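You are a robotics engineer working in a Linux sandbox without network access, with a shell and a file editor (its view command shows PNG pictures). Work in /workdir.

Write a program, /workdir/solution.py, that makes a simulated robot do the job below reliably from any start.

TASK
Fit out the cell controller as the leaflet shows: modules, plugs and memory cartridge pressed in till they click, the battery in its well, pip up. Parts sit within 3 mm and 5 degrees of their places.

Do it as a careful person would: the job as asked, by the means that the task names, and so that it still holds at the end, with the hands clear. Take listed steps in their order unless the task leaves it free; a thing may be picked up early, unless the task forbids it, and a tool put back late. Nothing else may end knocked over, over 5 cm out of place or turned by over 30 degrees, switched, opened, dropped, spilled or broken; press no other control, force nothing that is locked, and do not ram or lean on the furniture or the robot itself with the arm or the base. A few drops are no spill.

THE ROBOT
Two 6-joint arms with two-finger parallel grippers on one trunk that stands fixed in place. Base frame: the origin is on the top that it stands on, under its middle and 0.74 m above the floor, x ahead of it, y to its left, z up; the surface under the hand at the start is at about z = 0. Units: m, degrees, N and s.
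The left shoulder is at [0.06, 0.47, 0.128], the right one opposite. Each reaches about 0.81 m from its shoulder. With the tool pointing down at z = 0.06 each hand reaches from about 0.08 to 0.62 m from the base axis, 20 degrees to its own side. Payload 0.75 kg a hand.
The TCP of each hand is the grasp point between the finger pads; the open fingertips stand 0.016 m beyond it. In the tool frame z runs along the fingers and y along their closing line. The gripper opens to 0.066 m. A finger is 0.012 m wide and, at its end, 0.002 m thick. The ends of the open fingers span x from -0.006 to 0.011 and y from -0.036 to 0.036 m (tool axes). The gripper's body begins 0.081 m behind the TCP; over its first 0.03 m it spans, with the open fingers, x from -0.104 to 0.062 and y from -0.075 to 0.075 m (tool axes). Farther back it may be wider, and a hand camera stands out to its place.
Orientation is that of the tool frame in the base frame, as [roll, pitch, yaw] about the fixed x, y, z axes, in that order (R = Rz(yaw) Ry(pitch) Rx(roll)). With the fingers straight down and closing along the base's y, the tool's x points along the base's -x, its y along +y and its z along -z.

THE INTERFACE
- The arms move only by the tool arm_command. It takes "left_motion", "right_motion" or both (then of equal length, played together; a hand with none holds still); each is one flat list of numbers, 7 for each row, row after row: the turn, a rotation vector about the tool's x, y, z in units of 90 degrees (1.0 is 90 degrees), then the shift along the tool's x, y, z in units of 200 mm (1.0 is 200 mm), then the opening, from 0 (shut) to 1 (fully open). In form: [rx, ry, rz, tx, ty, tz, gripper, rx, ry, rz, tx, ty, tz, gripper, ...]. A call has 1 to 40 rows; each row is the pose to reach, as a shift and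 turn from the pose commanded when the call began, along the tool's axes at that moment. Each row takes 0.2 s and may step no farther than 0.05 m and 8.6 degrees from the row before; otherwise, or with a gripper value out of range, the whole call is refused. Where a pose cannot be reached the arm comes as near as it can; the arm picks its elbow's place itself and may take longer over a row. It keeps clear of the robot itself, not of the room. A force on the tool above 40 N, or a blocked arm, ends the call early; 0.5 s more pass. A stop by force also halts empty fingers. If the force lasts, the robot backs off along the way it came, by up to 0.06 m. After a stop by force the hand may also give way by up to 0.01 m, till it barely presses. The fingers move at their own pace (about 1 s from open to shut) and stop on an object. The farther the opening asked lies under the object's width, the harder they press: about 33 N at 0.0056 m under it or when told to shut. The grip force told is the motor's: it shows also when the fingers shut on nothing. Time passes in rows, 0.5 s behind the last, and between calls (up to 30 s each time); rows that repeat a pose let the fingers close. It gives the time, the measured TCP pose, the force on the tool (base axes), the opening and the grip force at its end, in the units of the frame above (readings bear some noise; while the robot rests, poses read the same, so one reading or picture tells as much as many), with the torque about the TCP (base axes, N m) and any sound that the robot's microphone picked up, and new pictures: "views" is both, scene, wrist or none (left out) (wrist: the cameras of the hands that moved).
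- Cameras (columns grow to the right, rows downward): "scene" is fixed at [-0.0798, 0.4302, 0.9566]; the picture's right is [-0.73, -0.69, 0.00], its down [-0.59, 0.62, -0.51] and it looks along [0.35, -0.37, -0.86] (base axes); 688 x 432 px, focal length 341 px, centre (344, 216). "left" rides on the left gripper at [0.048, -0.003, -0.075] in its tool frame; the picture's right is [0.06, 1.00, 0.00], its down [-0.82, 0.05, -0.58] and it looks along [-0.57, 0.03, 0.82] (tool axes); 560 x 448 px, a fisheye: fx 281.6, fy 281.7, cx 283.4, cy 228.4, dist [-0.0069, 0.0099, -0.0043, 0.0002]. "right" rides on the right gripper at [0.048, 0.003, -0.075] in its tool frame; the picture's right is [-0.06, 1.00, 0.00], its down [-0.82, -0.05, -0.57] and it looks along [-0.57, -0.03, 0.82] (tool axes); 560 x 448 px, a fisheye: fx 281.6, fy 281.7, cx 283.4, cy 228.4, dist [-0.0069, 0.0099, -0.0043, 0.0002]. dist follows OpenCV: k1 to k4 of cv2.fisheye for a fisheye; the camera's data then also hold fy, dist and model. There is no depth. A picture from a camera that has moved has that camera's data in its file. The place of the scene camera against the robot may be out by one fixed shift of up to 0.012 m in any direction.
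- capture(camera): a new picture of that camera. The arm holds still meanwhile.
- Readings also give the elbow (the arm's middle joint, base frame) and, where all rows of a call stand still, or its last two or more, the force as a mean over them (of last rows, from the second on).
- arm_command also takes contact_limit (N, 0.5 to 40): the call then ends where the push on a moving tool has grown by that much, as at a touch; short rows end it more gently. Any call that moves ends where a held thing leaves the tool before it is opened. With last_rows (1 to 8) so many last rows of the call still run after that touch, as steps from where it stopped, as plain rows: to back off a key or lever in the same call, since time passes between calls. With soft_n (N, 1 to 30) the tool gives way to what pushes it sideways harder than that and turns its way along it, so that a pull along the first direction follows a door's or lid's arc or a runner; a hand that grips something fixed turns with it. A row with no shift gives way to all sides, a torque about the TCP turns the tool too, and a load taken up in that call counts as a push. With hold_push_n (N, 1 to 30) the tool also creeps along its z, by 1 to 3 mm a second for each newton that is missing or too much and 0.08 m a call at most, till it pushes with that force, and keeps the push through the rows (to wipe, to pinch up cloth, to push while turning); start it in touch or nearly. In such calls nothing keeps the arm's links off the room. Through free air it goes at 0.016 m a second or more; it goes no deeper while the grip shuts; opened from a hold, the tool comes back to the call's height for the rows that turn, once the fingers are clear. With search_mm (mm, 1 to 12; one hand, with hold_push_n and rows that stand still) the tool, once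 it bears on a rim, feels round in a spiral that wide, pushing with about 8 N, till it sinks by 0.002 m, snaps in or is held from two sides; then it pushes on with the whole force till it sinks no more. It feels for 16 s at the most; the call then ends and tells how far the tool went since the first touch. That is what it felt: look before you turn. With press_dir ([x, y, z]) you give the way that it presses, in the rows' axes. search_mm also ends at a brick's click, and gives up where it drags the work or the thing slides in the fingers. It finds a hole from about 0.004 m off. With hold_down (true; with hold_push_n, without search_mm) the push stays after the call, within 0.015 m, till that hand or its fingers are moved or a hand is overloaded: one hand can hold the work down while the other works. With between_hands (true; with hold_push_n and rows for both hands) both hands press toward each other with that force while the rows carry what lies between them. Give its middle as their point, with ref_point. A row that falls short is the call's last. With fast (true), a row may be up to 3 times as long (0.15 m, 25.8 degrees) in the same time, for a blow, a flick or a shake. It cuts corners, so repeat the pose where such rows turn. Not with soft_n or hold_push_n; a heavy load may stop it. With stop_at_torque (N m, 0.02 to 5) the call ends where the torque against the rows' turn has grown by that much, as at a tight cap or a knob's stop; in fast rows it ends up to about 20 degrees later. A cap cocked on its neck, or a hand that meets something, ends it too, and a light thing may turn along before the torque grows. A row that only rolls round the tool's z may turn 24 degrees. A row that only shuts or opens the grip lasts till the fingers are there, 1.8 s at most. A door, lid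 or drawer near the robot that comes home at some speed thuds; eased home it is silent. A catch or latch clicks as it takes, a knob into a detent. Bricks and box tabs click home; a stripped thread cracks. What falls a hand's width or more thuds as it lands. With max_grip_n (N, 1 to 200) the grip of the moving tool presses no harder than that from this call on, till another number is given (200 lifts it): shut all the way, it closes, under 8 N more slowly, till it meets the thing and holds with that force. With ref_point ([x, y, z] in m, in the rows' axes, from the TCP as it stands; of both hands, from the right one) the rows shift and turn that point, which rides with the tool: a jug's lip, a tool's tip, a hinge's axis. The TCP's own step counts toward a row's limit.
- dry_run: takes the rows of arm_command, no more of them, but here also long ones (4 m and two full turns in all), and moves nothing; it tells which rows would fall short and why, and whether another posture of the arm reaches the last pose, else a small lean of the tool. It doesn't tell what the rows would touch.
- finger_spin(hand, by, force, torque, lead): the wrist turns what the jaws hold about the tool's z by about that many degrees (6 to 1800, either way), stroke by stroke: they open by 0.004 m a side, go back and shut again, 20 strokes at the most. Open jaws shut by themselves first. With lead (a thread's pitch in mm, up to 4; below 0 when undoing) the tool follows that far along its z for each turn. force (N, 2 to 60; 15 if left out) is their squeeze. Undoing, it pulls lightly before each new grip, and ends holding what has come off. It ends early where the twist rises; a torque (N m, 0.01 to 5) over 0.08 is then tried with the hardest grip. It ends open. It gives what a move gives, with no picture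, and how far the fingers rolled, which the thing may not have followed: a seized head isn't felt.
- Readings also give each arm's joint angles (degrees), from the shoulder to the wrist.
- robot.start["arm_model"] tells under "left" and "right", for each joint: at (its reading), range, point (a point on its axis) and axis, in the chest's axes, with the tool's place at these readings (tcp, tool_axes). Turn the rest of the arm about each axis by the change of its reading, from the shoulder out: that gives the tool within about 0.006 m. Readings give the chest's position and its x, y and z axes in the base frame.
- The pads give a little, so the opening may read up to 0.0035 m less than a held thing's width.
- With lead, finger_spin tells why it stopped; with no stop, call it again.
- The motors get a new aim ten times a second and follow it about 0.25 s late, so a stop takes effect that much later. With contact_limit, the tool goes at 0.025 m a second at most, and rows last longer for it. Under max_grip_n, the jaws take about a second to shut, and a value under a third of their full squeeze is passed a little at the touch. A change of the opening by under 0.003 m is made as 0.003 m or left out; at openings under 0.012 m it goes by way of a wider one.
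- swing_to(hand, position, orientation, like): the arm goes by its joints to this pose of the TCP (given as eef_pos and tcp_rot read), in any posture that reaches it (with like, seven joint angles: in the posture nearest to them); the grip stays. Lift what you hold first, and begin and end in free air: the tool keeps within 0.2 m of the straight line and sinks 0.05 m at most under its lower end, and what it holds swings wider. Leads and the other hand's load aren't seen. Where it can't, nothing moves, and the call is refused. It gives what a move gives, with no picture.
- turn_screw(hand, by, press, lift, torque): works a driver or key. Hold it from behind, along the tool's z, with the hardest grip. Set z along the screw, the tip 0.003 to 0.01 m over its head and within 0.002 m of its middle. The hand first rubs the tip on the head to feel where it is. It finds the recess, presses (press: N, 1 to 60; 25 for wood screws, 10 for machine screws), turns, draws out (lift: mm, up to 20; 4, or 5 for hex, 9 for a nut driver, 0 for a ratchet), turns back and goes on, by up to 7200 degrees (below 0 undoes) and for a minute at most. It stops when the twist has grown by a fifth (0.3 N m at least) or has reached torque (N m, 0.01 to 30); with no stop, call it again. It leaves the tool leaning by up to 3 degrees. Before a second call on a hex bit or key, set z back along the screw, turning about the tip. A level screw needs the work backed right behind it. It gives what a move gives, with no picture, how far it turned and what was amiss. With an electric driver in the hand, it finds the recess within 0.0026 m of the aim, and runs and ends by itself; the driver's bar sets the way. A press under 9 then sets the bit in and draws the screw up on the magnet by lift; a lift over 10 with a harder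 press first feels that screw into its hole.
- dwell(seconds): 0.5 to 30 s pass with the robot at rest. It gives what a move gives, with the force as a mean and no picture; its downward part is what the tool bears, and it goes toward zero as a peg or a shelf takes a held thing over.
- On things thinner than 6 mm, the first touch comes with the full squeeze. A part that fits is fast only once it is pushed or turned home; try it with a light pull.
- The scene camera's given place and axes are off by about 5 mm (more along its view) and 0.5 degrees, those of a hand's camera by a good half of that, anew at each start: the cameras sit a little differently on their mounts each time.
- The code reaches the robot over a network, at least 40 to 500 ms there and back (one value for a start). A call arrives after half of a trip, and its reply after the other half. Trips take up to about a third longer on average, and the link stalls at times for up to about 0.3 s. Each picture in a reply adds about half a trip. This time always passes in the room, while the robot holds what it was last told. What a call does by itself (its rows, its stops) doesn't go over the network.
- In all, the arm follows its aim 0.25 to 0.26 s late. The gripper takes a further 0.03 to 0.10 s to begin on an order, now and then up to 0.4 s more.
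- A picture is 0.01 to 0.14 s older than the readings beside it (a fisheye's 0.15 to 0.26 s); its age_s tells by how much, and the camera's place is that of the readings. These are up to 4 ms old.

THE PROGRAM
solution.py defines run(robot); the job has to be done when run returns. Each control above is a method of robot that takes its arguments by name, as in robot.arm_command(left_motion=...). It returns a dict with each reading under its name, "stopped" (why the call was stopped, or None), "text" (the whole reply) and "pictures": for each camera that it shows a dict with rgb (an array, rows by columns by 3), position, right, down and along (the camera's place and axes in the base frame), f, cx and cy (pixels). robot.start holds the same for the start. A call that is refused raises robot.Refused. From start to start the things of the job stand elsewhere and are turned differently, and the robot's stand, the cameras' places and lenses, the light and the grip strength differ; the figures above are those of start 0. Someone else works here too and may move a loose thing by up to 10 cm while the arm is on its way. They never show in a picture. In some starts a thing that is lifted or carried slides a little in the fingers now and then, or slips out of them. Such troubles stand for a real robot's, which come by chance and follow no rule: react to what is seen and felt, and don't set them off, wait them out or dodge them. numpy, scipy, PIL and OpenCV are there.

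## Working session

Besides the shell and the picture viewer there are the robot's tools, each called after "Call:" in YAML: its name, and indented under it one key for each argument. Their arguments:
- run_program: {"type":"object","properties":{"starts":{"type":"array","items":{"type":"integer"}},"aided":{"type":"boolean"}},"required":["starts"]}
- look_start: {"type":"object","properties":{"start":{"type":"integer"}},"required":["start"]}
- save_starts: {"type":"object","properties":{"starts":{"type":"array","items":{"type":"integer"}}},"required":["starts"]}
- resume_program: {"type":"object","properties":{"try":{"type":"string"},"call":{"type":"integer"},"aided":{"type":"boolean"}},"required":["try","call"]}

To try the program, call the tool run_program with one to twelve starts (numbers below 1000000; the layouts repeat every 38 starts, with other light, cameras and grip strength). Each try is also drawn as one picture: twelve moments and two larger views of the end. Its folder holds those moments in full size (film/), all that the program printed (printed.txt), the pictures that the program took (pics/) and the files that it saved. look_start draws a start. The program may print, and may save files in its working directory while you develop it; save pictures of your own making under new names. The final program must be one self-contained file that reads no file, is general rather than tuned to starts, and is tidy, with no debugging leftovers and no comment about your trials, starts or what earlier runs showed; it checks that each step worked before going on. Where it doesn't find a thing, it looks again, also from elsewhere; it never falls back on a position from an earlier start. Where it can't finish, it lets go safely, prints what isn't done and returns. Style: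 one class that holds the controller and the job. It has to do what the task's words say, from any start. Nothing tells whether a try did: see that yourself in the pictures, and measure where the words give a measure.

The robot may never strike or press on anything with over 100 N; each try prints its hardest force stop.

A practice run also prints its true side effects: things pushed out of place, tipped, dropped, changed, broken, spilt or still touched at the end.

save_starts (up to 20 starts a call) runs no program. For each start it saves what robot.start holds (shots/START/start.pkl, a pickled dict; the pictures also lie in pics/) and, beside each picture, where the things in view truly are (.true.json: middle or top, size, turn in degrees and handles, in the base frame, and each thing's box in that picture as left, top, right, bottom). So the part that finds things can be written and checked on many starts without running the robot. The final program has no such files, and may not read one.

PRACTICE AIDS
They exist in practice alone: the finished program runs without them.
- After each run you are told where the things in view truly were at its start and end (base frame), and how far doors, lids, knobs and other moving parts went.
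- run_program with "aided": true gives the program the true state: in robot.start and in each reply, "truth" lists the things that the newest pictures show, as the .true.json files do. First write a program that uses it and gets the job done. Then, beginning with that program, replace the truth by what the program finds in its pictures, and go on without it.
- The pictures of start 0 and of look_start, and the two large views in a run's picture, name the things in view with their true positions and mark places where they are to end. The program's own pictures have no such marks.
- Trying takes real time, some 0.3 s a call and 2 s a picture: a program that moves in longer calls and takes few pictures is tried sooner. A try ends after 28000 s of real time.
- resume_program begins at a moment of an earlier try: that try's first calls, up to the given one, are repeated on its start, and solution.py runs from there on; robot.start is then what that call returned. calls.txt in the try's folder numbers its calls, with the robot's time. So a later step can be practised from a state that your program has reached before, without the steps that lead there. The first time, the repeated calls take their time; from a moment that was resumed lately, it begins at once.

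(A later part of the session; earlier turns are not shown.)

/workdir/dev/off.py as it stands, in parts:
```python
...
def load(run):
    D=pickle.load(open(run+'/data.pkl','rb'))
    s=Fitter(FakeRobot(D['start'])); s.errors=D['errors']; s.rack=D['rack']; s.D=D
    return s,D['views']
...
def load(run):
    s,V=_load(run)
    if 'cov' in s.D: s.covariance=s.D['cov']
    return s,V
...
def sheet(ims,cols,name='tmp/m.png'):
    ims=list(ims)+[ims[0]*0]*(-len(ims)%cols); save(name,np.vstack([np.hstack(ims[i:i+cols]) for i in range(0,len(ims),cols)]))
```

```bash
cd /workdir && cat src/b_arm.py
```

```text
class Fitter:
    def __init__(self, robot):
        self.robot = robot
        self.reply = robot.start
        self.random = np.random.default_rng(0)
        self.errors = {h: np.zeros(18) for h in HANDS}
        self.covariance = np.diag(np.r_[ARM_SPREAD, ARM_SPREAD, 100, 100, 20] ** 2)
        self.mount = {h: inv(self.told_pose(h)) @ self.told_camera(robot.start["pictures"][h]) for h in HANDS}
        self.reading = {h: self.told_joints(h) for h in HANDS}
        self.command = {h: self.reading[h].copy() for h in HANDS}
        self.way = {h: np.zeros(6) for h in HANDS}
        self.lash = {h: np.zeros(6) for h in HANDS}
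        self.opening = {h: 1.0 for h in HANDS}
        self.table_colour = {h: np.array([-0.32, 0.02, 5.15]) for h in HANDS}
        self.rack = None
        self.leaflet = None
        self.where = {}
        self.held = {h: None for h in HANDS}
        self.finger_points, self.body_points = self.hand_model()
        self.sightings = []

    # ---------------------------------------------------------------- where the arms are

    def told_pose(self, hand):
        axes = Rotation.from_euler("xyz", self.reply[hand + "_tcp_rot"], degrees=True).as_matrix()
        return pose(self.reply[hand + "_eef_pos"], axes)

    def told_joints(self, hand):
        return solve_joints(pose(-SHOULDER[hand]) @ self.told_pose(hand))

    @staticmethod
    def told_camera(picture):
        u, _, vt = np.linalg.svd(np.array([picture["right"], picture["down"], picture["along"]]).T)
        return pose(picture["position"], u @ vt)

    def seat(self, hand):
        return pose(SHOULDER[hand]) @ from_twist(self.errors[hand][12:] * TWIST_UNIT)

    def lens(self, hand):
        """The camera in the tool's frame."""
        return self.mount[hand] @ from_twist(self.errors[hand][6:12] * TWIST_UNIT)

    def joints(self, hand):
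        """The true joint angles."""
        return self.reading[hand] + self.lash[hand] + self.errors[hand][:6]

    def tool(self, hand, q=None):
        return self.seat(hand) @ chain(self.joints(hand) if q is None else q)[2]

    def joints_for(self, hand, T):
        return solve_joints(inv(self.seat(hand)) @ T)

    def within_reach(self, hand, q):
        read = q - self.errors[hand][:6]
        return bool(np.all(read > JOINT_MIN) and np.all(read < JOINT_MAX))

    # ---------------------------------------------------------------- moving

    def take(self, reply):
        self.reply = reply
        for hand in HANDS:
            now = self.told_joints(hand)
            self.lash[hand] = np.clip(self.lash[hand] - (now - self.reading[hand]), -BACKLASH, BACKLASH)
            self.reading[hand] = now
        return reply

    def order_for(self, hand, q, way, force=np.zeros(3)):
        """The joint command that brings the soft joints to q, moving that way and pressing with that force."""
        points, axes, T = chain(q)
        loads = ((7.8, (points[1] + points[2]) / 2, 2), (7.4, (points[2] + points[4]) / 2, 3),
                 (8.8, T[:3, 3] - 0.11 * T[:3, 2], 6))
        torque = (np.cross(T[:3, 3] - points, -force) * axes).sum(1)
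        for weight, centre, carriers in loads:
            torque[:carriers] += (np.cross(centre - points, -weight * Z) * axes).sum(1)[:carriers]
        lag = FRICTION + BACKLASH + np.array([0, 0.09, 0, 0, 0, 0]) * abs(torque)
        return q - self.errors[hand][:6] - SOFTNESS * torque + lag * way

    def send(self, hand, orders, **options):
        """Plays joint commands as rows; only the last call of a long series takes the picture."""
        views = options.pop("views", "none")
        wanted, orders = orders, [self.command[hand]]
        for order in wanted:
            step = to_twist(inv(chain(orders[-1])[2]) @ chain(order)[2])
            count = 1 + int(max(np.linalg.norm(step[:3]) / 0.047, np.linalg.norm(step[3:]) / 0.144))
            orders += list(np.linspace(orders[-1], order, count + 1)[1:])
        orders = orders[1:]
        for first in range(0, len(orders), 40):
            part = orders[first:first + 40]
            back = inv(chain(self.command[hand])[2])
            rows = []
            for order in part:
                twist = to_twist(back @ chain(order)[2])
                rows += [*twist[3:] / (np.pi / 2), *twist[:3] / 0.2, self.opening[hand]]
            options[hand + "_motion"] = [float(v) for v in rows]
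            self.take(self.robot.arm_command(views=views if first + 40 >= len(orders) else "none", **options))
            self.command[hand] = part[-1]
            if self.reply["stopped"]:
                self.command[hand] = self.order_for(hand, self.joints(hand), 0)
                break
        return self.reply

    def follow(self, hand, path, speed=1.0, **options):
        """Moves along a dense list of joint angles that begins where the arm is, easing to a halt."""
        poses = [chain(q)[2] for q in path]
        steps = np.array([to_twist(inv(a) @ b) for a, b in zip(poses, poses[1:])])
        cost = np.maximum(np.linalg.norm(steps[:, :3], axis=1) / 0.034, np.linalg.norm(steps[:, 3:], axis=1) / 0.115)
        length = np.r_[0, np.cumsum(cost / speed + 1e-9)]
        marks = np.linspace(0, 1, int(np.ceil(length[-1] + 0.5)) + 1)[1:]
        marks = np.r_[marks[:-1], 1 - 0.5 * marks[0], 1 - 0.15 * marks[0], 1, 1] * length[-1]
        orders, anchor = [], path[0]
        for q in np.array([np.interp(marks, length, column) for column in np.transpose(path)]).T:
            moved = abs(q - anchor) > 0.06
            self.way[hand] = np.where(moved, np.sign(q - anchor), self.way[hand])
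            anchor = np.where(moved, q, anchor)
            orders.append(self.order_for(hand, q, self.way[hand]))
        return self.send(hand, orders, **options)

    def line(self, hand, start, end, count=12):
        twist = to_twist(inv(start) @ end)
        return [self.joints_for(hand, start @ from_twist(twist * s)) for s in np.linspace(0, 1, count + 1)]

    def slide(self, hand, T, speed=0.5, **options):
        return self.follow(hand, self.line(hand, self.tool(hand), T), speed, **options)

    def resume_control(self, hand):
        """Gives the arm an absolute aim where it stands, so that its command is known again."""
        self.command[hand] = self.order_for(hand, self.joints(hand), 0)
        T = pose(SHOULDER[hand]) @ chain(self.command[hand])[2]
        angles = Rotation.from_matrix(T[:3, :3]).as_euler("xyz", degrees=True)
        self.take(self.robot.swing_to(hand=hand, position=T[:3, 3].tolist(), orientation=angles.tolist()))
        self.way[hand] = np.zeros(6)

    # ---------------------------------------------------------------- keeping clear

    @staticmethod
    def hand_model():
        sections = resampled(FINGER, 9)
        finger = [(x, y, z) for z, x0, x1, y0, y1 in sections for y in (y0, y1) for x in np.linspace(x0, x1, 2 + int((x1 - x0) / 14))]
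        body = [(x, y, z) for profile, half, step in HAND_BODY for x, z in resampled(profile + profile[:1], step)
                for y in np.linspace(-half, half, 2 + int(2 * half / step))]
        return np.array(finger) * MM, np.array(body) * MM

    def fingers(self, width):
        one = self.finger_points + width / 2 * Y
        return one, one * (1, -1, 1)

    def obstacles(self, hand, ignore=()):
        """What the hand has to keep clear of, as prisms: inverse poses, half sizes and corner radii."""
        prisms = [(pose(), (0, 0, 0.055), 0.052), (pose(), (0, 0, 0.125), 0.042), (pose(), (0, 0, 1), 0.026)]
        for side in HANDS:
            foot = pose(SHOULDER[side] * (1, 1, 0))
            prisms += [(foot, (0, 0, 0.022), 0.103), (foot, (0, 0, 0.17), 0.066)]
        other = HANDS[hand == "left"]
        prisms.append((self.tool(other) @ pose((-0.025, 0, -0.11)), (0.09, 0.078, 0.13), 0))
        if self.rack is not None:
            prisms += [(self.rack @ pose((0, -0.004, 0)), (0.116, 0.038, RACK_TOP * MM), 0),
                       (self.rack @ pose((0, -0.0025, 0)), (0.14, 0.053, 0.005), 0),
                       (pose(self.rack[:3, 3] + 0.88 * Y), (2, 0.2, 1), 0), (pose(self.rack[:3, 3] + 0.75 * X), (0.2, 2, 1), 0)]
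        if self.leaflet is not None:
            prisms += [(self.leaflet @ pose((0, side * 0.028, 0.125), turn(X, side * 20)), (0.215, 0.024, 0.145), 0)
                       for side in (-1, 1)]
        prisms += [(T, HALF[name], 0) for name, T in self.where.items() if name not in ignore]
        return np.array([inv(p[0]) for p in prisms]), np.array([p[1] for p in prisms]), np.array([p[2] for p in prisms])

    def clearance(self, hand, q, obstacles, width=0.066, load=None):
        """How much nearer the arm could come to anything; load: points of a held part in the tool's frame."""
        points, _, T = chain(q)
        local = np.vstack([*self.fingers(width), self.body_points] + ([] if load is None else [load]))
        margin = np.clip(0.0015 + 0.05 * (0.016 - local[:, 2]), 0.0015, 0.006)
        local = apply(T, local)
        upper = unit(points[2])
        folded = np.linalg.norm(local - np.outer(np.clip(local @ upper, 0, 0.26), upper), axis=1).min() - 0.04
        cloud = apply(self.seat(hand), np.vstack([local, np.linspace(points[4], points[2], 10)]))
        margin = np.r_[margin, [0.04] * 10]
        places, halves, radii = obstacles
        middle = apply(self.seat(hand) @ T, -0.1 * Z)
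        near = np.linalg.norm(np.maximum(abs(places[:, :3, :3] @ middle + places[:, :3, 3]) - halves, 0), axis=1) - radii
        near = (near < 0.21) | (halves[:, 2] > 0.1)
        beyond = np.maximum(abs(places[near, :3, :3] @ cloud.T + places[near, :3, 3:]) - halves[near, :, None], 0)
        across = np.maximum(np.hypot(beyond[:, 0], beyond[:, 1]) - radii[near, None], 0)
        gaps = np.minimum(np.hypot(across, beyond[:, 2]).min(0), cloud[:, 2])
        return min((gaps - margin).min(), folded)

    def load(self, hand):
        if self.held[hand] is None:
            return None
        name, T = self.held[hand]
        return apply(T, np.array([(x, y, z) for x in (-1, 0, 1) for y in (-1, -0.5, 0, 0.5, 1) for z in (-1, 0, 1)]) * HALF[name])

    def route(self, hand, start, goal, obstacles, width=0.066, load=None):
        """A clear way between two sets of joint angles: direct, or else over the top."""
        ends = [self.clearance(hand, q, obstacles, width, load) for q in (start, goal)]
        poses = self.tool(hand, start), self.tool(hand, goal)
        low, high = JOINT_MIN + self.errors[hand][:6], JOINT_MAX + self.errors[hand][:6]
        scale = np.array([1, 1, 1, 0.6, 0.6, 0.3])
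        for room in (0.02, 0.004):
            for rise, pull in ((0, 0), (0.03, 0), (0.07, 0), (0.07, 0.3), (0.14, 0.3), (0.2, 0.6), (0.3, 0.9), (0.3, 0.2)):
                top = min(max(T[2, 3] for T in poses) + rise, 0.36)
                vias = [self.joints_for(hand, pose((pull * (0.26 - T[0, 3]), 0, max(top - T[2, 3], 0))) @ T) for T in poses]
                stops = [start, *np.clip(vias, low, high), goal] if rise else [start, goal]
                path = resampled(stops * scale, 2.0) / scale
                count = np.arange(len(path))
                wanted = np.minimum(room, np.minimum(ends[0] + room / 10 * count, ends[1] + room / 10 * count[::-1]) - 0.002)
                if all(self.clearance(hand, path[i], obstacles, width, load) > wanted[i] for i in self.random.permutation(count)):
                    return path
        return None

    def travel(self, hand, T, **options):
        path = self.route(hand, self.joints(hand), self.joints_for(hand, T), self.obstacles(hand),
                          max(0.066 * self.opening[hand], self.reply[hand + "_grip_width"]), self.load(hand))
        if path is None:
            raise Trouble("no clear way")
        return self.follow(hand, path, **options)
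```

```bash
cd /workdir && cat src/c_eye.py src/d_parts.py
```

```text
    # ---------------------------------------------------------------- pictures

    def picture(self, hand):
        """The hand's newest picture, with the arm's state."""
        shots = self.reply.get("pictures") or {}
        view = dict(shots.pop(hand) if hand in shots else self.robot.capture(camera=hand)["pictures"][hand])
        view.update(hand=hand, reading=self.reading[hand] + self.lash[hand], width=self.reply[hand + "_grip_width"])
        view["smooth"] = cv2.GaussianBlur(view["rgb"].astype(np.float32), (0, 0), 0.7)
        view["open"] = self.unhidden(view)
        return view

    def unhidden(self, view):
        """The pixels that show the room and not the hand."""
        mask = np.zeros(view["rgb"].shape[:2], np.uint8)
        cv2.circle(mask, (int(view["cx"]), int(view["cy"])), int(1.06 * view["f"]), 1, -1)
        mask[:4] = mask[-20:] = mask[:, :4] = mask[:, -4:] = 0
        back = inv(self.lens(view["hand"]))
        rim = 3 + int(view["f"] / 0.09 * np.sqrt(self.covariance[7, 7] + self.covariance[25, 25]) * MM / 2)
        for finger in self.fingers(view["width"]):
            for z in np.unique(finger[:, 2]):
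                pixels = self.project(view, apply(back, finger[abs(finger[:, 2] - z) < 0.009]))
                hull = cv2.convexHull(np.int32(pixels))
                cv2.fillConvexPoly(mask, hull, 0)
                cv2.polylines(mask, [hull], True, 0, 2 * rim)
        return mask > 0

    def camera(self, view):
        hand = view["hand"]
        return self.tool(hand, view["reading"] + self.errors[hand][:6]) @ self.lens(hand)

    @staticmethod
    def project(view, points):
        """Pixels of points given in the camera's frame."""
        radius = np.hypot(points[..., 0], points[..., 1]) + 1e-12
        angle = np.arctan2(radius, points[..., 2])
        bent = angle * np.polyval(np.r_[view["dist"][::-1], 1], angle ** 2) / radius
        return points[..., :2] * bent[..., None] * (view["f"], view["fy"]) + (view["cx"], view["cy"])

    @staticmethod
    def look_up(image, pixels):
        """Values of an image at pixels; nought outside."""
        column, row = np.moveaxis(np.rint(pixels).astype(int), -1, 0)
        inside = (column >= 0) & (row >= 0) & (column < image.shape[1]) & (row < image.shape[0])
        values = image[row * inside, column * inside]
        values[~inside] = 0
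        return values

    def flatten(self, view, image, T, xs, ys):
        """The image as it would lie on the plane z = 0 of T, which is given from the camera."""
        x, y = np.meshgrid(xs, ys)
        pixels = self.project(view, apply(T, np.stack([x, y, 0 * x], -1))).astype(np.float32)
        return cv2.remap(image, pixels[..., 0], pixels[..., 1], cv2.INTER_LINEAR)

    @staticmethod
    def shaded(points, eye, boxes):
        """Which points the boxes hide from the eye."""
        ray = unit(eye - points) + 1e-9
        near = (boxes[None, :, 0] + 0.1 * MM - points[:, None]) / ray[:, None]
        far = (boxes[None, :, 1] - 0.1 * MM - points[:, None]) / ray[:, None]
        enter, leave = np.minimum(near, far).max(-1), np.maximum(near, far).min(-1)
        return ((leave > enter) & (leave > 0)).any(1)

    def edge_candidates(self, view, pixels, normals, steps, reach):
        """The strongest edges across each sample: their offsets in pixels and their quality."""
        offsets = np.arange(-reach - 1.5, reach + 1.51, 0.5)
        profile = 0
        for side in (-1.5, 0, 1.5):
            at = pixels[:, None] + offsets[:, None] * normals[:, None] + side * normals[:, None, ::-1] * (1, -1)
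            profile = profile + cv2.remap(view["smooth"], *np.float32(np.moveaxis(at, -1, 0)), cv2.INTER_CUBIC) / 3
        slope = np.log(np.maximum(profile, 0) + 12)
        slope = slope[:, 2:] - slope[:, :-2]
        slope = np.where(steps.any(1)[:, None], (slope * steps[:, None]).sum(-1), np.linalg.norm(slope, axis=-1))
        before, peak, after = slope[:, :-2], slope[:, 1:-1], slope[:, 2:]
        offsets = offsets[2:-2] + 0.25 * (before - after) / np.minimum(before - 2 * peak + after, -1e-9)
        strength = np.where((peak >= before) & (peak > after) & (peak > 0), peak, 0)
        best = np.argsort(-strength, 1)[:, :4]
        strength = np.take_along_axis(strength, best, 1)
        quality = strength ** 2 / (strength ** 2 + 0.03 ** 2) * (0.5 + 0.5 * strength / (strength[:, :1] + 1e-9))
        return np.take_along_axis(offsets, best, 1), quality

    def fit(self, view, start, edges, solids, covariance, guesses=60):
        """Fits a model's edges to the picture, from the pose start (given from the camera) with that covariance.

        solids: (pose from the model, boxes) of what may hide edges.
        Returns the pose, the picture's information on it, and the share of the edges that were met."""
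        prior, root, moved = np.linalg.inv(covariance), np.linalg.cholesky(covariance), np.zeros(6)
        for coarse in (True, False, False):
            T = start @ from_twist(moved)
            eye = inv(T)[:3, 3]
            shown = edges(eye) if callable(edges) else edges
            shown = shown[self.look_up(view["open"], self.project(view, apply(T, shown[:, :3])))]
            for place, boxes in solids:
                shown = shown[~self.shaded(apply(inv(place), shown[:, :3]), apply(inv(place), eye), boxes)]
            if len(shown) < 12:
                return start, np.zeros((6, 6)), 0.0
            points = shown[:, :3]
            pixels = self.project(view, apply(T, points))
            rates = np.stack([self.project(view, apply(T, points + 1e-5 * d)) - pixels for d in (X, Y, Z)], -1) / 1e-5
            normals = unit(np.einsum("nij,nj->ni", rates, shown[:, 3:6]))[:, ::-1] * (-1, 1)
            rates = np.einsum("ni,nij->nj", normals, rates)
            side = np.where((rates * shown[:, 6:9]).sum(1) < 0, -1, 1)[:, None]
            J = np.c_[rates, np.cross(points, rates)] * side
            reach = np.clip(np.ceil(2.5 * np.linalg.norm(J @ root, axis=1).mean()), 3, 14) if coarse else 3
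            offsets, quality = self.edge_candidates(view, pixels, normals * side, shown[:, 9:], reach)
            tries = self.random.normal(size=(guesses if coarse else 1, 6)) @ root.T
            tries[0] = 0
            products = (J[:, :, None] * J[:, None]).reshape(-1, 36)
            for width in (3, 3, 2, 2, 2, 1.4, 1.4, 1, 1) if coarse else (1, 1, 0.7, 0.7):
                miss = offsets - (tries @ J.T)[..., None]
                match = quality * np.exp(-0.5 * (miss / width) ** 2)
                weight = 0.25 / width ** 2 / (match.sum(-1) + 0.15)
                information = ((match.sum(-1) * weight) @ products).reshape(-1, 6, 6)
                pull = ((match * miss).sum(-1) * weight) @ J - (tries + moved) @ prior
                tries = tries + 1.3 * np.linalg.solve(information + prior, pull[..., None])[..., 0]
            best = np.argmax(match.max(-1).sum(1) - ((tries + moved) @ prior * (tries + moved)).sum(1))
            moved = moved + tries[best]
        return start @ from_twist(moved), information[best], match[best].max(-1).mean()

    # ---------------------------------------------------------------- the rack, and calibration on it

    def rack_model(self):
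        edges = [outline(-139.5, 139.5, -55.2, 50.2, 3, "metal", 8), outline(-115.8, 115.8, -41.5, 33.4, RACK_TOP, step=8)]
        boxes = [box(-115.8, 115.8, -41.5, -26.7, 0, 20.2), box(-115.8, 115.8, 26.7, 33.4, 0, 20.2),
                 box(-115.8, 115.8, -41.5, -28.5, 0, RACK_TOP), box(-115.8, 115.8, 28.5, 33.4, 0, RACK_TOP)]
        wall = -115.8
        for x, width, label in zip(SLOTS.values(), SLOT_WIDTHS, LABELS):
            left, right = x - width / 2 - 0.7, x + width / 2 + 0.7
            edges += [outline(left + 1.7, right - 1.7, -38.5, -30.5, RACK_TOP, label),
                      outline(left, right, -26.7, 26.7, 20.2, step=8), outline(left, right, -26.7, 26.7, RACK_FLOOR, step=8),
                      outline(x - 6.9, x + 6.9, 7.4, 15.1, 19.3)]
            boxes += [box(wall, left, -27, 27, 0, 20.2), box(wall + 1.2, left - 1.2, -27, 27, 0, RACK_TOP)]
            wall = right
        boxes += [box(wall, 115.8, -27, 27, 0, 20.2), box(wall + 1.2, 115.8, -27, 27, 0, RACK_TOP)]
        return np.vstack(edges), np.array(boxes)

    def label_rows(self, view, guess, reach, count):
        """Places near the guess where blue, red, green and yellow lie in a row, as poses of the rack from the camera."""
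        middle = pose(np.array([49, -34.5, RACK_TOP]) * MM)
        plane = guess @ middle
        xs, ys = np.arange(-reach - 0.07, reach + 0.07, 0.002), np.arange(-reach - 0.02, reach + 0.02, 0.002)
        flat = self.flatten(view, view["smooth"], plane, xs, ys) + 4
        r, g, b = np.moveaxis(flat / flat.sum(-1, keepdims=True), -1, 0)
        maps = [cv2.blur(np.clip(m, 0, 0.15), (9, 3)) for m in (b - g, r - g, g - np.maximum(r, b), np.minimum(r, g) - b)]
        shapes = [(yaw, size) for yaw in range(-20, 21, 2) for size in (0.9, 0.95, 1, 1.05, 1.1)]
        scores = np.ones((len(shapes),) + r.shape, np.float32)
        for score, (yaw, size) in zip(scores, shapes):
            for i, m in enumerate(maps):
                shift = turn(Z, yaw)[:2, 0] * size * 15.5 * (1.5 - i)
                score *= cv2.warpAffine(m, np.c_[np.eye(2), shift], m.shape[::-1]) + 0.003
        best = scores.max(0)
        for _ in range(count):
            _, top, _, (column, row) = cv2.minMaxLoc(best)
            if top < 0.04 ** 4:
                return
            yaw, size = shapes[scores[:, row, column].argmax()]
            cv2.circle(best, (column, row), 15, 0, -1)
            place = apply(plane, np.array([xs[column], ys[row], 0])) / size
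            yield pose(place, plane[:3, :3] @ turn(Z, yaw)) @ inv(middle)

    def search_rack(self, view, guess, reach, count=1):
        """Finds the rack by its labels, then by all its edges."""
        edges, boxes = self.rack_model()
        labels = edges[(abs(edges[:, 1] + 0.0345) < 0.0045) & (edges[:, 2] > 0.021) & edges[:, 9:].any(1)]
        middle = pose(np.array([49, -34.5, RACK_TOP]) * MM)
        found = []
        for T in self.label_rows(view, guess, reach, count):
            loose = spread([4, 4, 8, 3, 3, 3], middle)
            for part in (labels[labels[:, 0] > -0.012], labels, edges, edges):
                T, information, score = self.fit(view, T, part, [(pose(), boxes)], loose)
                loose = np.linalg.inv(information / 6 + np.linalg.inv(spread([4, 4, 8, 3, 3, 3], middle)))
            found.append((T, information, score))
        return max(found, key=lambda f: f[2], default=(None, None, 0))

    def camera_rates(self, hand, q):
        """The camera's pose, and its twist for a change of each calibrated figure and of the rack's place."""
        points, axes, T = chain(q)
        local = T @ self.lens(hand)
        back, camera = adjoint(inv(local)), self.seat(hand) @ local
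        J = np.zeros((6, 39))
        first = 18 * HANDS.index(hand)
        J[:, first:first + 18] = np.hstack([back @ np.c_[np.cross(points, axes), axes].T * TWIST_UNIT[3],
                                            np.diag(TWIST_UNIT), back * TWIST_UNIT])
        J[:, 36:] = -(adjoint(inv(camera) @ self.rack) * TWIST_UNIT)[:, [0, 1, 5]]
        return camera, J

    def calibrate(self, view, T, information):
        """Adds a sighting of the rack and fits both arms' errors and the rack's place to all sightings."""
        A = adjoint(T)
        noise = A @ np.linalg.inv(information + np.eye(6)) @ A.T + spread([0.5, 0.5, 0.5, 0.15, 0.15, 0.15])
        self.sightings.append((view["hand"], view["reading"], T, np.linalg.inv(noise)))
        prior = 1 / np.r_[ARM_SPREAD, ARM_SPREAD, 1e3, 1e3, 1e3] ** 2
        for step in range(3):
            H, pull = np.diag(prior), -prior * np.r_[self.errors["left"], self.errors["right"], 0, 0, 0]
            for hand, reading, seen, weight in self.sightings:
                camera, J = self.camera_rates(hand, reading + self.errors[hand][:6])
                miss = to_twist(inv(camera) @ self.rack @ inv(seen))
                weight = weight / (1 + miss @ weight @ miss / 12) if step else weight
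                H, pull = H + J.T @ weight @ J, pull + J.T @ weight @ miss
            change = np.linalg.solve(H, pull)
            self.errors = {"left": self.errors["left"] + change[:18], "right": self.errors["right"] + change[18:36]}
            self.rack = self.rack @ pose(np.r_[change[36:38] * MM, 0], turn(Z, change[38]))
        self.covariance = np.linalg.inv(H)

    # ---------------------------------------------------------------- finding the parts

    def colours(self, view):
        """For each colour, how likely each pixel has it."""
        if "colours" not in view:
            r, g, b = np.moveaxis(np.log(view["smooth"] + 6), -1, 0)
            features = np.stack([r - g, b - g, g], -1)
            table = view["open"] & (abs(r - g + 0.33) < 0.16) & (abs(b - g - 0.03) < 0.11) & (g > 4.5)
            if table.sum() > 15000:
                self.table_colour[view["hand"]] = np.median(features[table][::7], 0)
            weights = np.float32(list(COLOURS.values()))
            view["tint"] = features - np.float32(self.table_colour[view["hand"]])
            scores = np.tensordot(weights[:, :3], view["tint"], (1, 2)) + weights[:, 3, None, None]
            odds = np.exp(scores - scores.max(0))
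            view["colours"] = dict(zip(COLOURS, odds * view["open"] / odds.sum(0)))
        return view["colours"]

    @staticmethod
    def layers(name):
        """A part as a stack of convex layers, each with its colour (None: any)."""
        (x, y, z), (_, colour, cap) = HALF[name], PARTS[name]
        colour, split = colour if colour in COLOURS else "grey", z - cap * MM
        if "battery" in name:
            ring = np.array([turn(Z, a)[:, 0] for a in range(0, 360, 30)])
            stack = [(None, 0.8 * x * ring, -z, -z), (colour, x * ring, -z, z), (None, 0.8 * x * ring, z, z)]
        else:
            ring = CORNERS[::2] * (x, y, 0)
            stack = [("grey", ring, -z, split), (colour, ring, split, z)][split < -z + MM:]
        return [(tone, np.vstack([ring + low * Z, ring + high * Z])) for tone, ring, low, high in stack]

    @staticmethod
    def resting(name, place, rest, yaw):
        return pose((*place[:2], abs(RESTS[rest][2]) @ HALF[name]), turn(Z, yaw) @ RESTS[rest])

    def on_level(self, view, pixel, height):
        """The point at that height which the pixel shows."""
        bent = (pixel - (view["cx"], view["cy"])) / (view["f"], view["fy"])
        angle = np.linalg.norm(bent) + 1e-9
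        camera = self.camera(view)
        ray = camera[:3, :3] @ np.r_[np.sin(angle) * bent / angle, np.cos(angle)]
        return camera[:3, 3] + ray * (height - camera[2, 3]) / min(ray[2], -0.05)

    def match(self, view, name, poses, reach):
        """Slides the part's coloured shape in each pose over the picture; gives the scores and the shifted poses."""
        camera, maps, layers = self.camera(view), self.colours(view), self.layers(name)
        back = inv(camera)
        size = np.linalg.norm(HALF[name])
        scale = min(1.0, 15 * np.linalg.norm(poses[0][:3, 3] - camera[:3, 3]) / (size * view["f"]))
        half, slack = 21, int(np.ceil(reach / size * 15)) + 1
        centre = self.project(view, apply(back, poses[0][:3, 3]))
        crop = np.c_[scale * np.eye(2), half + slack - scale * centre]
        tones = {tone for tone, _ in layers if tone}
        patch = {key: cv2.warpAffine(np.float32(image), crop, (2 * (half + slack) + 1,) * 2)
                 for key, image in [(tone, maps[tone]) for tone in tones | {"table"}] + [("open", view["open"])]}
        patch["other"] = 0.5 * patch["table"] + 0.5 * (patch["open"] - sum(patch[tone] for tone in tones))
        results = []
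        for T in poses:
            middle = self.project(view, apply(back, T[:3, 3]))
            drawn = np.zeros((2 * half + 1,) * 2, np.uint8)
            height = apply(inv(T), camera[:3, 3])[2]
            for index in np.argsort([-abs(height - corners[:, 2].mean()) for _, corners in layers]):
                pixels = (self.project(view, apply(back @ T, layers[index][1])) - middle) * scale + half
                cv2.fillConvexPoly(drawn, cv2.convexHull(np.int32((pixels + 0.07 * (half - pixels) / 2) * 16)), int(index) + 1, shift=4)
            areas = [(tone, np.isin(drawn, [i + 1 for i, layer in enumerate(layers) if layer[0] == tone])) for tone in tones]
            areas.append(("other", (cv2.dilate(drawn, np.ones((7, 7))) > 0) & (drawn == 0)))
            score = 1
            for tone, area in areas:
                kernel = np.float32(area) / (area.sum() + 1e-6)
                met, shown = (cv2.matchTemplate(patch[key], kernel, cv2.TM_CCORR) for key in (tone, "open"))
                score = score * (met + 0.02) / (0.75 * shown + 0.27)
            _, top, _, spot = cv2.minMaxLoc(score)
            place = self.on_level(view, centre + (np.array(spot) - slack) / scale, T[2, 3])
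            results.append((top, pose(place, T[:3, :3])))
        return results

    @staticmethod
    def part_edges(name, eye):
        """The edges of a part that an eye at that place (in the part's frame) sees."""
        (x, y, z), (_, colour, cap) = HALF[name] / MM, PARTS[name]
        if "battery" in name:
            ring = [x * turn(Z, heading(eye) + a)[:, 0] for a in range(0, 360, 20)]
        else:
            ring = [np.array(corner) for corner in ((x, y, 0), (-x, y, 0), (-x, -y, 0), (x, -y, 0))]
        sides = [(a, b, unit(np.cross(b - a, Z))) for a, b in zip(ring, ring[1:] + ring[:1])]
        facing = [normal @ (eye / MM - a) > 0 for a, _, normal in sides]
        step, edges = 4 if z > 20 else 2, []
        for (a, b, normal), front, before in zip(sides, facing, facing[-1:] + facing):
            if front != before or (front and len(ring) == 4):
                edges.append(edge(a - z * Z, a + z * Z, normal, step=step))
            for end in (-z, z):
                if front or (eye[2] / MM - end) * end > 0:
                    edges.append(edge(a + end * Z, b + end * Z, normal, step=step))
            if front and cap < 2 * z:
                edges.append(edge(a + (z - cap) * Z, b + (z - cap) * Z, Z, colour, step))
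        return np.vstack(edges)

    def fit_lying(self, view, name, T, sigma):
        """Refines the pose of a part that rests on the table; gives the pose and the share of its edges that were met."""
        camera = self.camera(view)
        level = pose(axes=T[:3, :3].T)
        others = [(inv(T) @ place, np.array([(-HALF[other], HALF[other])])) for other, place in self.where.items()
                  if other != name and np.linalg.norm(place[:3, 3] - T[:3, 3]) < 0.12]
        seen, _, score = self.fit(view, inv(camera) @ T, lambda eye: self.part_edges(name, eye), others,
                                  spread([sigma, sigma, 1, 0.3, 0.3, 0.01 if "battery" in name and abs(T[2, 2]) > 0.5 else 2.5 * sigma], level), 30)
        return camera @ seen, score
```

```bash
cd /workdir && cat dev/devbase.py dev/e6.py dev/e6run.py dev/off.py
```

```text
import pickle, time
np.set_printoptions(precision=3, suppress=True, linewidth=200)
class Spy:
    def __init__(s, robot):
        s.r = robot; s.start = robot.start; s.Refused = robot.Refused; s.log = []; s.n = 0
    def __getattr__(s, name):
        def f(**kw):
            s.n += 1
            r = getattr(s.r, name)(**kw)
            s.log.append((name, kw, {k: v for k, v in r.items() if k != 'pictures'}))
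            return r
        return f
LOG = open('log.txt', 'w')
def say(*a):
    print(*a, file=LOG, flush=True)
class Exp(Fitter):
    def picture(s, hand, tag=''):
        v = Fitter.picture(s, hand)
        s.views.append(dict({k: x for k, x in v.items() if k not in ('smooth', 'open')}, tag=tag, n=s.robot.n, truth=s.robot.log[-1][2].get('truth'), held=s.held[hand], where=dict(s.where)))
        return v
    def down(s, p, yaw=0, pitch=0):
        return pose(p, turn(Z, yaw) @ turn(Y, -pitch) @ DOWN)
    def park(s, h):
        s.travel(h, s.down([0.25, SHOULDER[h][1], 0.25], 0))
    def aimed(s, h, target, dist, lean, az, spin, ray=(-0.2, 0, 0.98)):
        R = turn(Z, az) @ turn(Y, -lean) @ turn(Z, spin) @ DOWN
        d = R @ unit(np.array(ray))
        return pose(target - dist * d - R @ s.lens(h)[:3, 3], R)
    def best(s, h, poses, value, gap=0.02):
        obs = s.obstacles(h); now = s.joints(h); c = []
        for T in poses:
            q = s.joints_for(h, T)
            if s.within_reach(h, q): c.append((value(q) - abs(q - now).max() / 100, q))
        for val, q in sorted(c, key=lambda x: -x[0]):
            if s.clearance(h, q, obs) > gap:
                path = s.route(h, now, q, obs)
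                if path is not None:
                    s.follow(h, path, views='wrist')
                    if s.reply['stopped']: say('STOP', s.reply['text'][:300]); s.resume_control(h)
                    return True
        say('no view'); return False
    def calib(s, h, n):
        r = s.random.uniform
        for i in range(n):
            def gain(q):
                cam, J = s.camera_rates(h, q)
                return np.linalg.slogdet(np.eye(6) + np.linalg.inv(spread([.7, .7, .7, .2, .2, .2])) @ J @ s.covariance @ J.T)[1]
            s.best(h, [s.aimed(h, apply(s.rack, np.array([0.03, -0.01, 0.02])), r(0.18, 0.3), r(0, 40), r(-180, 180), r(-180, 180), (r(-.2, 0.1), r(-.15, .15), 1)) for _ in range(300)], gain, 0.035)
            v = s.picture(h, 'cal'); t = time.process_time()
            g = inv(s.camera(v)) @ s.rack
            T, I, sc = s.search_rack(v, g, 0.05)
            if sc > 0.5: s.calibrate(v, T, I)
            say('cal', h, 'score %.2f' % sc, None if T is None else to_twist(T @ inv(g)) / TWIST_UNIT, s.errors[h][:9], '%.2f' % (time.process_time() - t), s.reply['t'], s.reply['stopped'])
    def setup(s, n=7):
        s.views = []
        s.TR = {t['name']: t for t in s.robot.start['truth']}
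        for h in HANDS:
            s.resume_control(h)
        for h in HANDS:
            T = s.tool(h); T[0, 3] = 0.25; T[2, 3] = 0.27
            s.slide(h, T, 1.0)
        s.park('right')
        s.travel('left', s.down([0.2, 0.1, 0.24], 0, 8), views='wrist')
        v = s.picture('left', 'first'); cam = s.camera(v)
        s.TR.update({t['name']: t for t in s.reply['truth']})
        lf = s.TR['leaflet']; s.leaflet = pose(np.array(lf['centre']) * (1, 1, 0), turn(Z, lf['yaw']))
        T, I, sc = s.search_rack(v, inv(cam) @ pose([0.24, 0, 0], turn(Z, -90)), 0.16, 3)
        W = cam @ T; s.rack = pose([W[0, 3], W[1, 3], 0], turn(Z, heading(W[:3, 0])))
        s.calibrate(v, T, I); say('first', sc, s.rack[:2, 3], heading(s.rack[:3, 0]))
        s.calib('left', n); s.park('left'); s.calib('right', n)
        print('rack', s.rack[:2, 3], round(heading(s.rack[:3, 0]), 1), len(s.sightings), s.reply['t'])
    def dump(s):
        pickle.dump(dict(views=s.views, errors=s.errors, rack=s.rack, mount=s.mount, log=s.robot.log, TR=s.TR, start=s.robot.start, cov=s.covariance), open('data.pkl', 'wb'))
def run(robot):
    s = Exp(Spy(robot)); r = s.random.uniform
    try:
        s.setup()
        for h, sg in (('right', -1), ('left', 1)):
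            for p in ((0.12, 0.22), (0.38, 0.15), (0.48, 0.42), (0.25, 0.42)):
                s.best(h, [s.aimed(h, np.array([p[0], p[1] * sg, 0]), r(0.33, 0.38), r(0, 20), r(-180, 180), r(-180, 180), (-.1, 0, 1)) for _ in range(100)], lambda q: 0)
                s.picture(h, 'survey')
            for l in s.robot.log: s.TR.update({t['name']: t for t in l[2].get('truth') or []})
            for n, t in s.TR.items():
                if n in PARTS: s.where[n] = pose(t['centre'], turn(Z, t['yaw']) @ turn(Y, -t['tilt']))
            todo = [n for n in s.where if s.where[n][1, 3] * sg > 0]
            while todo:
                n = min(todo, key=lambda n: np.linalg.norm(s.where[n][:3, 3] - s.tool(h)[:3, 3])); todo.remove(n)
                for k in range(1 if 'module' in n or 'battery' in n else 2):
                    az0 = r(-180, 180) if k == 0 else az0 + 180
                    if s.best(h, [s.aimed(h, s.where[n][:3, 3], r(0.14, 0.2), r(0, 35), az0 + r(-25, 25), r(-60, 60), (r(-.45, 0), 0, 1)) for _ in range(150)], lambda q: 0, 0.012):
                        s.picture(h, n)
            s.park(h)
    finally:
        s.dump()
import sys, pickle, time, glob, json
SRC=sorted(glob.glob('/workdir/src/*.py'))
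exec(''.join(open(f).read() for f in SRC))
np.set_printoptions(precision=3, suppress=True, linewidth=200)
class FakeRobot:
    def __init__(s,start): s.start=start
def load(run):
    D=pickle.load(open(run+'/data.pkl','rb'))
    s=Fitter(FakeRobot(D['start'])); s.errors=D['errors']; s.rack=D['rack']; s.D=D
    return s,D['views']
def save(name,rgb): cv2.imwrite(name,np.ascontiguousarray(np.clip(rgb,0,255).astype(np.uint8)[...,::-1]))
def grid(im,xs,ys,step,label=2):
    im=np.ascontiguousarray(np.clip(im,0,255).astype(np.uint8))
    for k in range(int(np.ceil(min(xs)/step)),int(max(xs)/step)+1):
        c=int(np.argmin(abs(xs-k*step))); im[::3,c]=(255,255,0) if k else (255,0,0)
        if k%label==0: cv2.putText(im,'%d'%round(k*step*1000),(c-8,10),0,.33,(255,255,255))
    for k in range(int(np.ceil(min(ys)/step)),int(max(ys)/step)+1):
        c=int(np.argmin(abs(ys-k*step))); im[c,::3]=(255,255,0) if k else (255,0,0)
        if k%label==0: cv2.putText(im,'%d'%round(k*step*1000),(0,c+3),0,.33,(255,255,255))
    return im
def ready(s,v):
    v=dict(v); v['smooth']=cv2.GaussianBlur(v['rgb'].astype(np.float32),(0,0),0.7); v['open']=s.unhidden(v); return v
_load=load
def load(run):
    s,V=_load(run)
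    if 'cov' in s.D: s.covariance=s.D['cov']
    return s,V
PAL={'table':(0,110,110),'grey':(170,170,170),'blue':(40,90,255),'red':(255,30,30),'green':(40,220,40),'yellow':(255,255,0),'purple':(190,60,255),'orange':(255,150,0)}
def classim(s,v):
    m=s.colours(v); return sum(m[k][...,None]*np.array(PAL[k]) for k in m)
def crop(s,v,n,T,size=150,rgb=None,edges=None):
    M=inv(s.camera(v))@T; c=s.project(v,M[:3,3]); r=1.15*np.linalg.norm(HALF[n])*v['f']/np.linalg.norm(M[:3,3])+3
    S=size/(2*r); A=np.array([[S,0,size/2-S*c[0]],[0,S,size/2-S*c[1]]])
    im=cv2.warpAffine(v['rgb'] if rgb is None else rgb,A,(size,size),flags=cv2.INTER_CUBIC)
    E=s.part_edges(n,inv(M)[:3,3]) if edges is None else edges
    for u,e in zip(s.project(v,apply(M,E[:,:3]))*S+A[:,2],E):
        cv2.circle(im,np.int32(u*16),10,(255,255,255) if e[2]>0 else (255,0,255),-1,cv2.LINE_AA,4)
    return np.ascontiguousarray(im[::-1,::-1])
def sheet(ims,cols,name='tmp/m.png'):
    ims=list(ims)+[ims[0]*0]*(-len(ims)%cols); save(name,np.vstack([np.hstack(ims[i:i+cols]) for i in range(0,len(ims),cols)]))
```

```bash
cd /workdir && cat dev/col1.py dev/mont.py; ls runs; ls runs/009_start3; python3 - <<'E'
exec(open('dev/off.py').read())
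s,V=load('runs/009_start3')
print([(i,v['hand'][0],v['tag']) for i,v in enumerate(V)])
print(s.D['TR'].keys())
for k in ['power module','orange supply plug','leaflet']: print(s.D['TR'][k])
ims=[v['rgb'] for v in V if v['tag']=='survey'][:6]
sheet(ims,3)
E
```

```text
exec(open('dev/off.py').read())
rng=np.random.default_rng(0)
COL={'light':(200,200,200),'dark':(90,90,90),'blue':(60,110,255),'red':(255,40,40),'green':(40,220,40),'yellow':(255,255,0),'purple':(190,60,255),'orange':(255,150,0),'white':(255,200,255),'table':(0,190,190)}
W=np.zeros((900,1800,3),np.uint8); W2=W.copy()
for k in (0,2,3,8,11,17,22):
    s,V=load(f'runs/009_start{k}'); refs={'left':[],'right':[]}
    for v in V:
        m=s.unhidden(v); sm=cv2.GaussianBlur(v['rgb'].astype(np.float32),(0,0),1); L=np.log(sm+6); C=inv(s.camera(v))
        P=np.c_[rng.uniform(0,.45,600),rng.uniform(-.5,.5,600),np.zeros(600)]
        u=s.project(v,apply(C,P)); ok=s.look_up(m,u); t=s.look_up(L,u[ok])
        t=t[(t[:,1]-t[:,0]>.1)&(abs(t[:,2]-t[:,1])<.25)]
        if len(t)<30: continue
        ref=np.median(t,0); refs[v['hand']].append(ref)
        def plot(l,c):
            for x in l:
                d=x-ref; a,b=d[0]-d[1],d[2]-d[1]
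                cv2.circle(W,(int(300+a*200),int(330-b*200)),1,c,-1)
                cv2.circle(W,(int(1250+a*450),int(230-b*450)),1,c,-1) if abs(b)<.5 and -.7<a<1.1 else 0
                cv2.circle(W,(int(1250+a*450),int(600-d[1]*130)),1,c,-1) if abs(b)<.5 and -.7<a<1.1 else 0
        plot(t[:25],COL['table'])
        for n,T in v['where'].items():
            c=T[:3,3]; r=(0.014 if 'module' in n else .005); z=2*c[2] if 'battery' not in n else .008
            u=s.project(v,apply(C,c*(1,1,0)+np.c_[rng.uniform(-r,r,(8,2)),np.full(8,z)]))
            if s.look_up(m,u).all() and np.linalg.norm(apply(C,c))<.4 and n in [t['name'] for t in v['truth']]: plot(s.look_up(L,u),COL[PARTS[n][1]] if 'module' not in n else (150,150,150))
    for h in refs:
        r=np.array(refs[h]); d=np.c_[r[:,0]-r[:,1],r[:,2]-r[:,1],r[:,1]]; print(k,h,d.mean(0),d.std(0))
for a in np.arange(-1,3.1,.5): cv2.putText(W,'%.1f'%a,(int(300+a*200),330),0,.4,(255,255,255)); cv2.putText(W,'%.1f'%(a-1.5),(300,int(330-(a-1.5)*200)),0,.4,(255,255,255))
for a in np.arange(-.6,1.1,.2): cv2.putText(W,'%.1f'%a,(int(1250+a*450),470),0,.4,(255,255,255)); cv2.putText(W,'%.1f'%(a),(1000,int(230-a*450)),0,.4,(255,255,255))
for a in np.arange(-2,1.1,.5): cv2.putText(W,'%.1f'%a,(1000,int(600-a*130)),0,.4,(255,255,255))
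save('tmp/m.png',W)
import sys
from PIL import Image, ImageDraw
def mont(files,out,cols=3,rot=True,scale=1,crop=None):
    ims=[]
    for f in files:
        im=Image.open(f).convert('RGB') if isinstance(f,str) else Image.fromarray(f)
        if rot and im.size==(560,448): im=im.rotate(180)
        if crop: im=im.crop(crop)
        if scale!=1: im=im.resize((int(im.width*scale),int(im.height*scale)),Image.BICUBIC)
        if isinstance(f,str): ImageDraw.Draw(im).text((2,2),f.split('/')[-1],fill=(255,255,0))
        ims.append(im)
    w=max(i.width for i in ims);h=max(i.height for i in ims)
    W=Image.new('RGB',(w*min(cols,len(ims)),h*((len(ims)+cols-1)//cols)))
    for k,i in enumerate(ims): W.paste(i,(w*(k%cols),h*(k//cols)))
    W.save(out)
if __name__=='__main__':
    mont(sys.argv[3:],sys.argv[1],int(sys.argv[2]))
002_start1
004_start0
005_start0
006_start1
006_start2
006_start3
007_start0
007_start1
007_start2
007_start3
007_start4
007_start8
008_start1
009_start0
009_start11
009_start17
009_start2
009_start22
009_start24
009_start3
009_start35
009_start5
009_start8
calls.txt
data.pkl
film
film.png
log.txt
pics
printed.txt
solution.py
[(0, 'l', 'first'), (1, 'l', 'cal'), (2, 'l', 'cal'), (3, 'l', 'cal'), (4, 'l', 'cal'), (5, 'l', 'cal'), (6, 'l', 'cal'), (7, 'l', 'cal'), (8, 'r', 'cal'), (9, 'r', 'cal'), (10, 'r', 'cal'), (11, 'r', 'cal'), (12, 'r', 'cal'), (13, 'r', 'cal'), (14, 'r', 'cal'), (15, 'r', 'survey'), (16, 'r', 'survey'), (17, 'r', 'survey'), (18, 'r', 'survey'), (19, 'r', 'analogue module'), (20, 'r', 'red terminal plug'), (21, 'r', 'red terminal plug'), (22, 'r', 'output module'), (23, 'r', 'processor module'), (24, 'r', 'safety module'), (25, 'r', 'blue terminal plug'), (26, 'r', 'blue terminal plug'), (27, 'r', 'yellow terminal plug'), (28, 'r', 'yellow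 terminal plug'), (29, 'r', 'green terminal plug'), (30, 'r', 'green terminal plug'), (31, 'l', 'survey'), (32, 'l', 'survey'), (33, 'l', 'survey'), (34, 'l', 'survey'), (35, 'l', 'power module'), (36, 'l', 'memory cartridge'), (37, 'l', 'memory cartridge'), (38, 'l', 'backup battery'), (39, 'l', 'orange supply plug'), (40, 'l', 'orange supply plug'), (41, 'l', 'input module')]
dict_keys(['backup battery', 'power module', 'processor module', 'input module', 'output module', 'analogue module', 'safety module', 'blue terminal plug', 'red terminal plug', 'green terminal plug', 'yellow terminal plug', 'orange supply plug', 'memory cartridge', 'leaflet'])
{'name': 'power module', 'centre': [0.279, 0.297, 0.022], 'size': [0.044, 0.052, 0.058], 'yaw': 109.0, 'tilt': 90, 'foot_top_z': [0.0, 0.044]}
{'name': 'orange supply plug', 'centre': [0.386, 0.021, 0.007], 'size': [0.03, 0.014, 0.02], 'yaw': 123.0, 'tilt': 90, 'foot_top_z': [0.0, 0.014]}
{'name': 'leaflet', 'centre': [0.554, 0.01, 0.133], 'size': [0.42, 0.193, 0.265], 'yaw': -86.0, 'tilt': 0, 'foot_top_z': [0.0, 0.265]}
```

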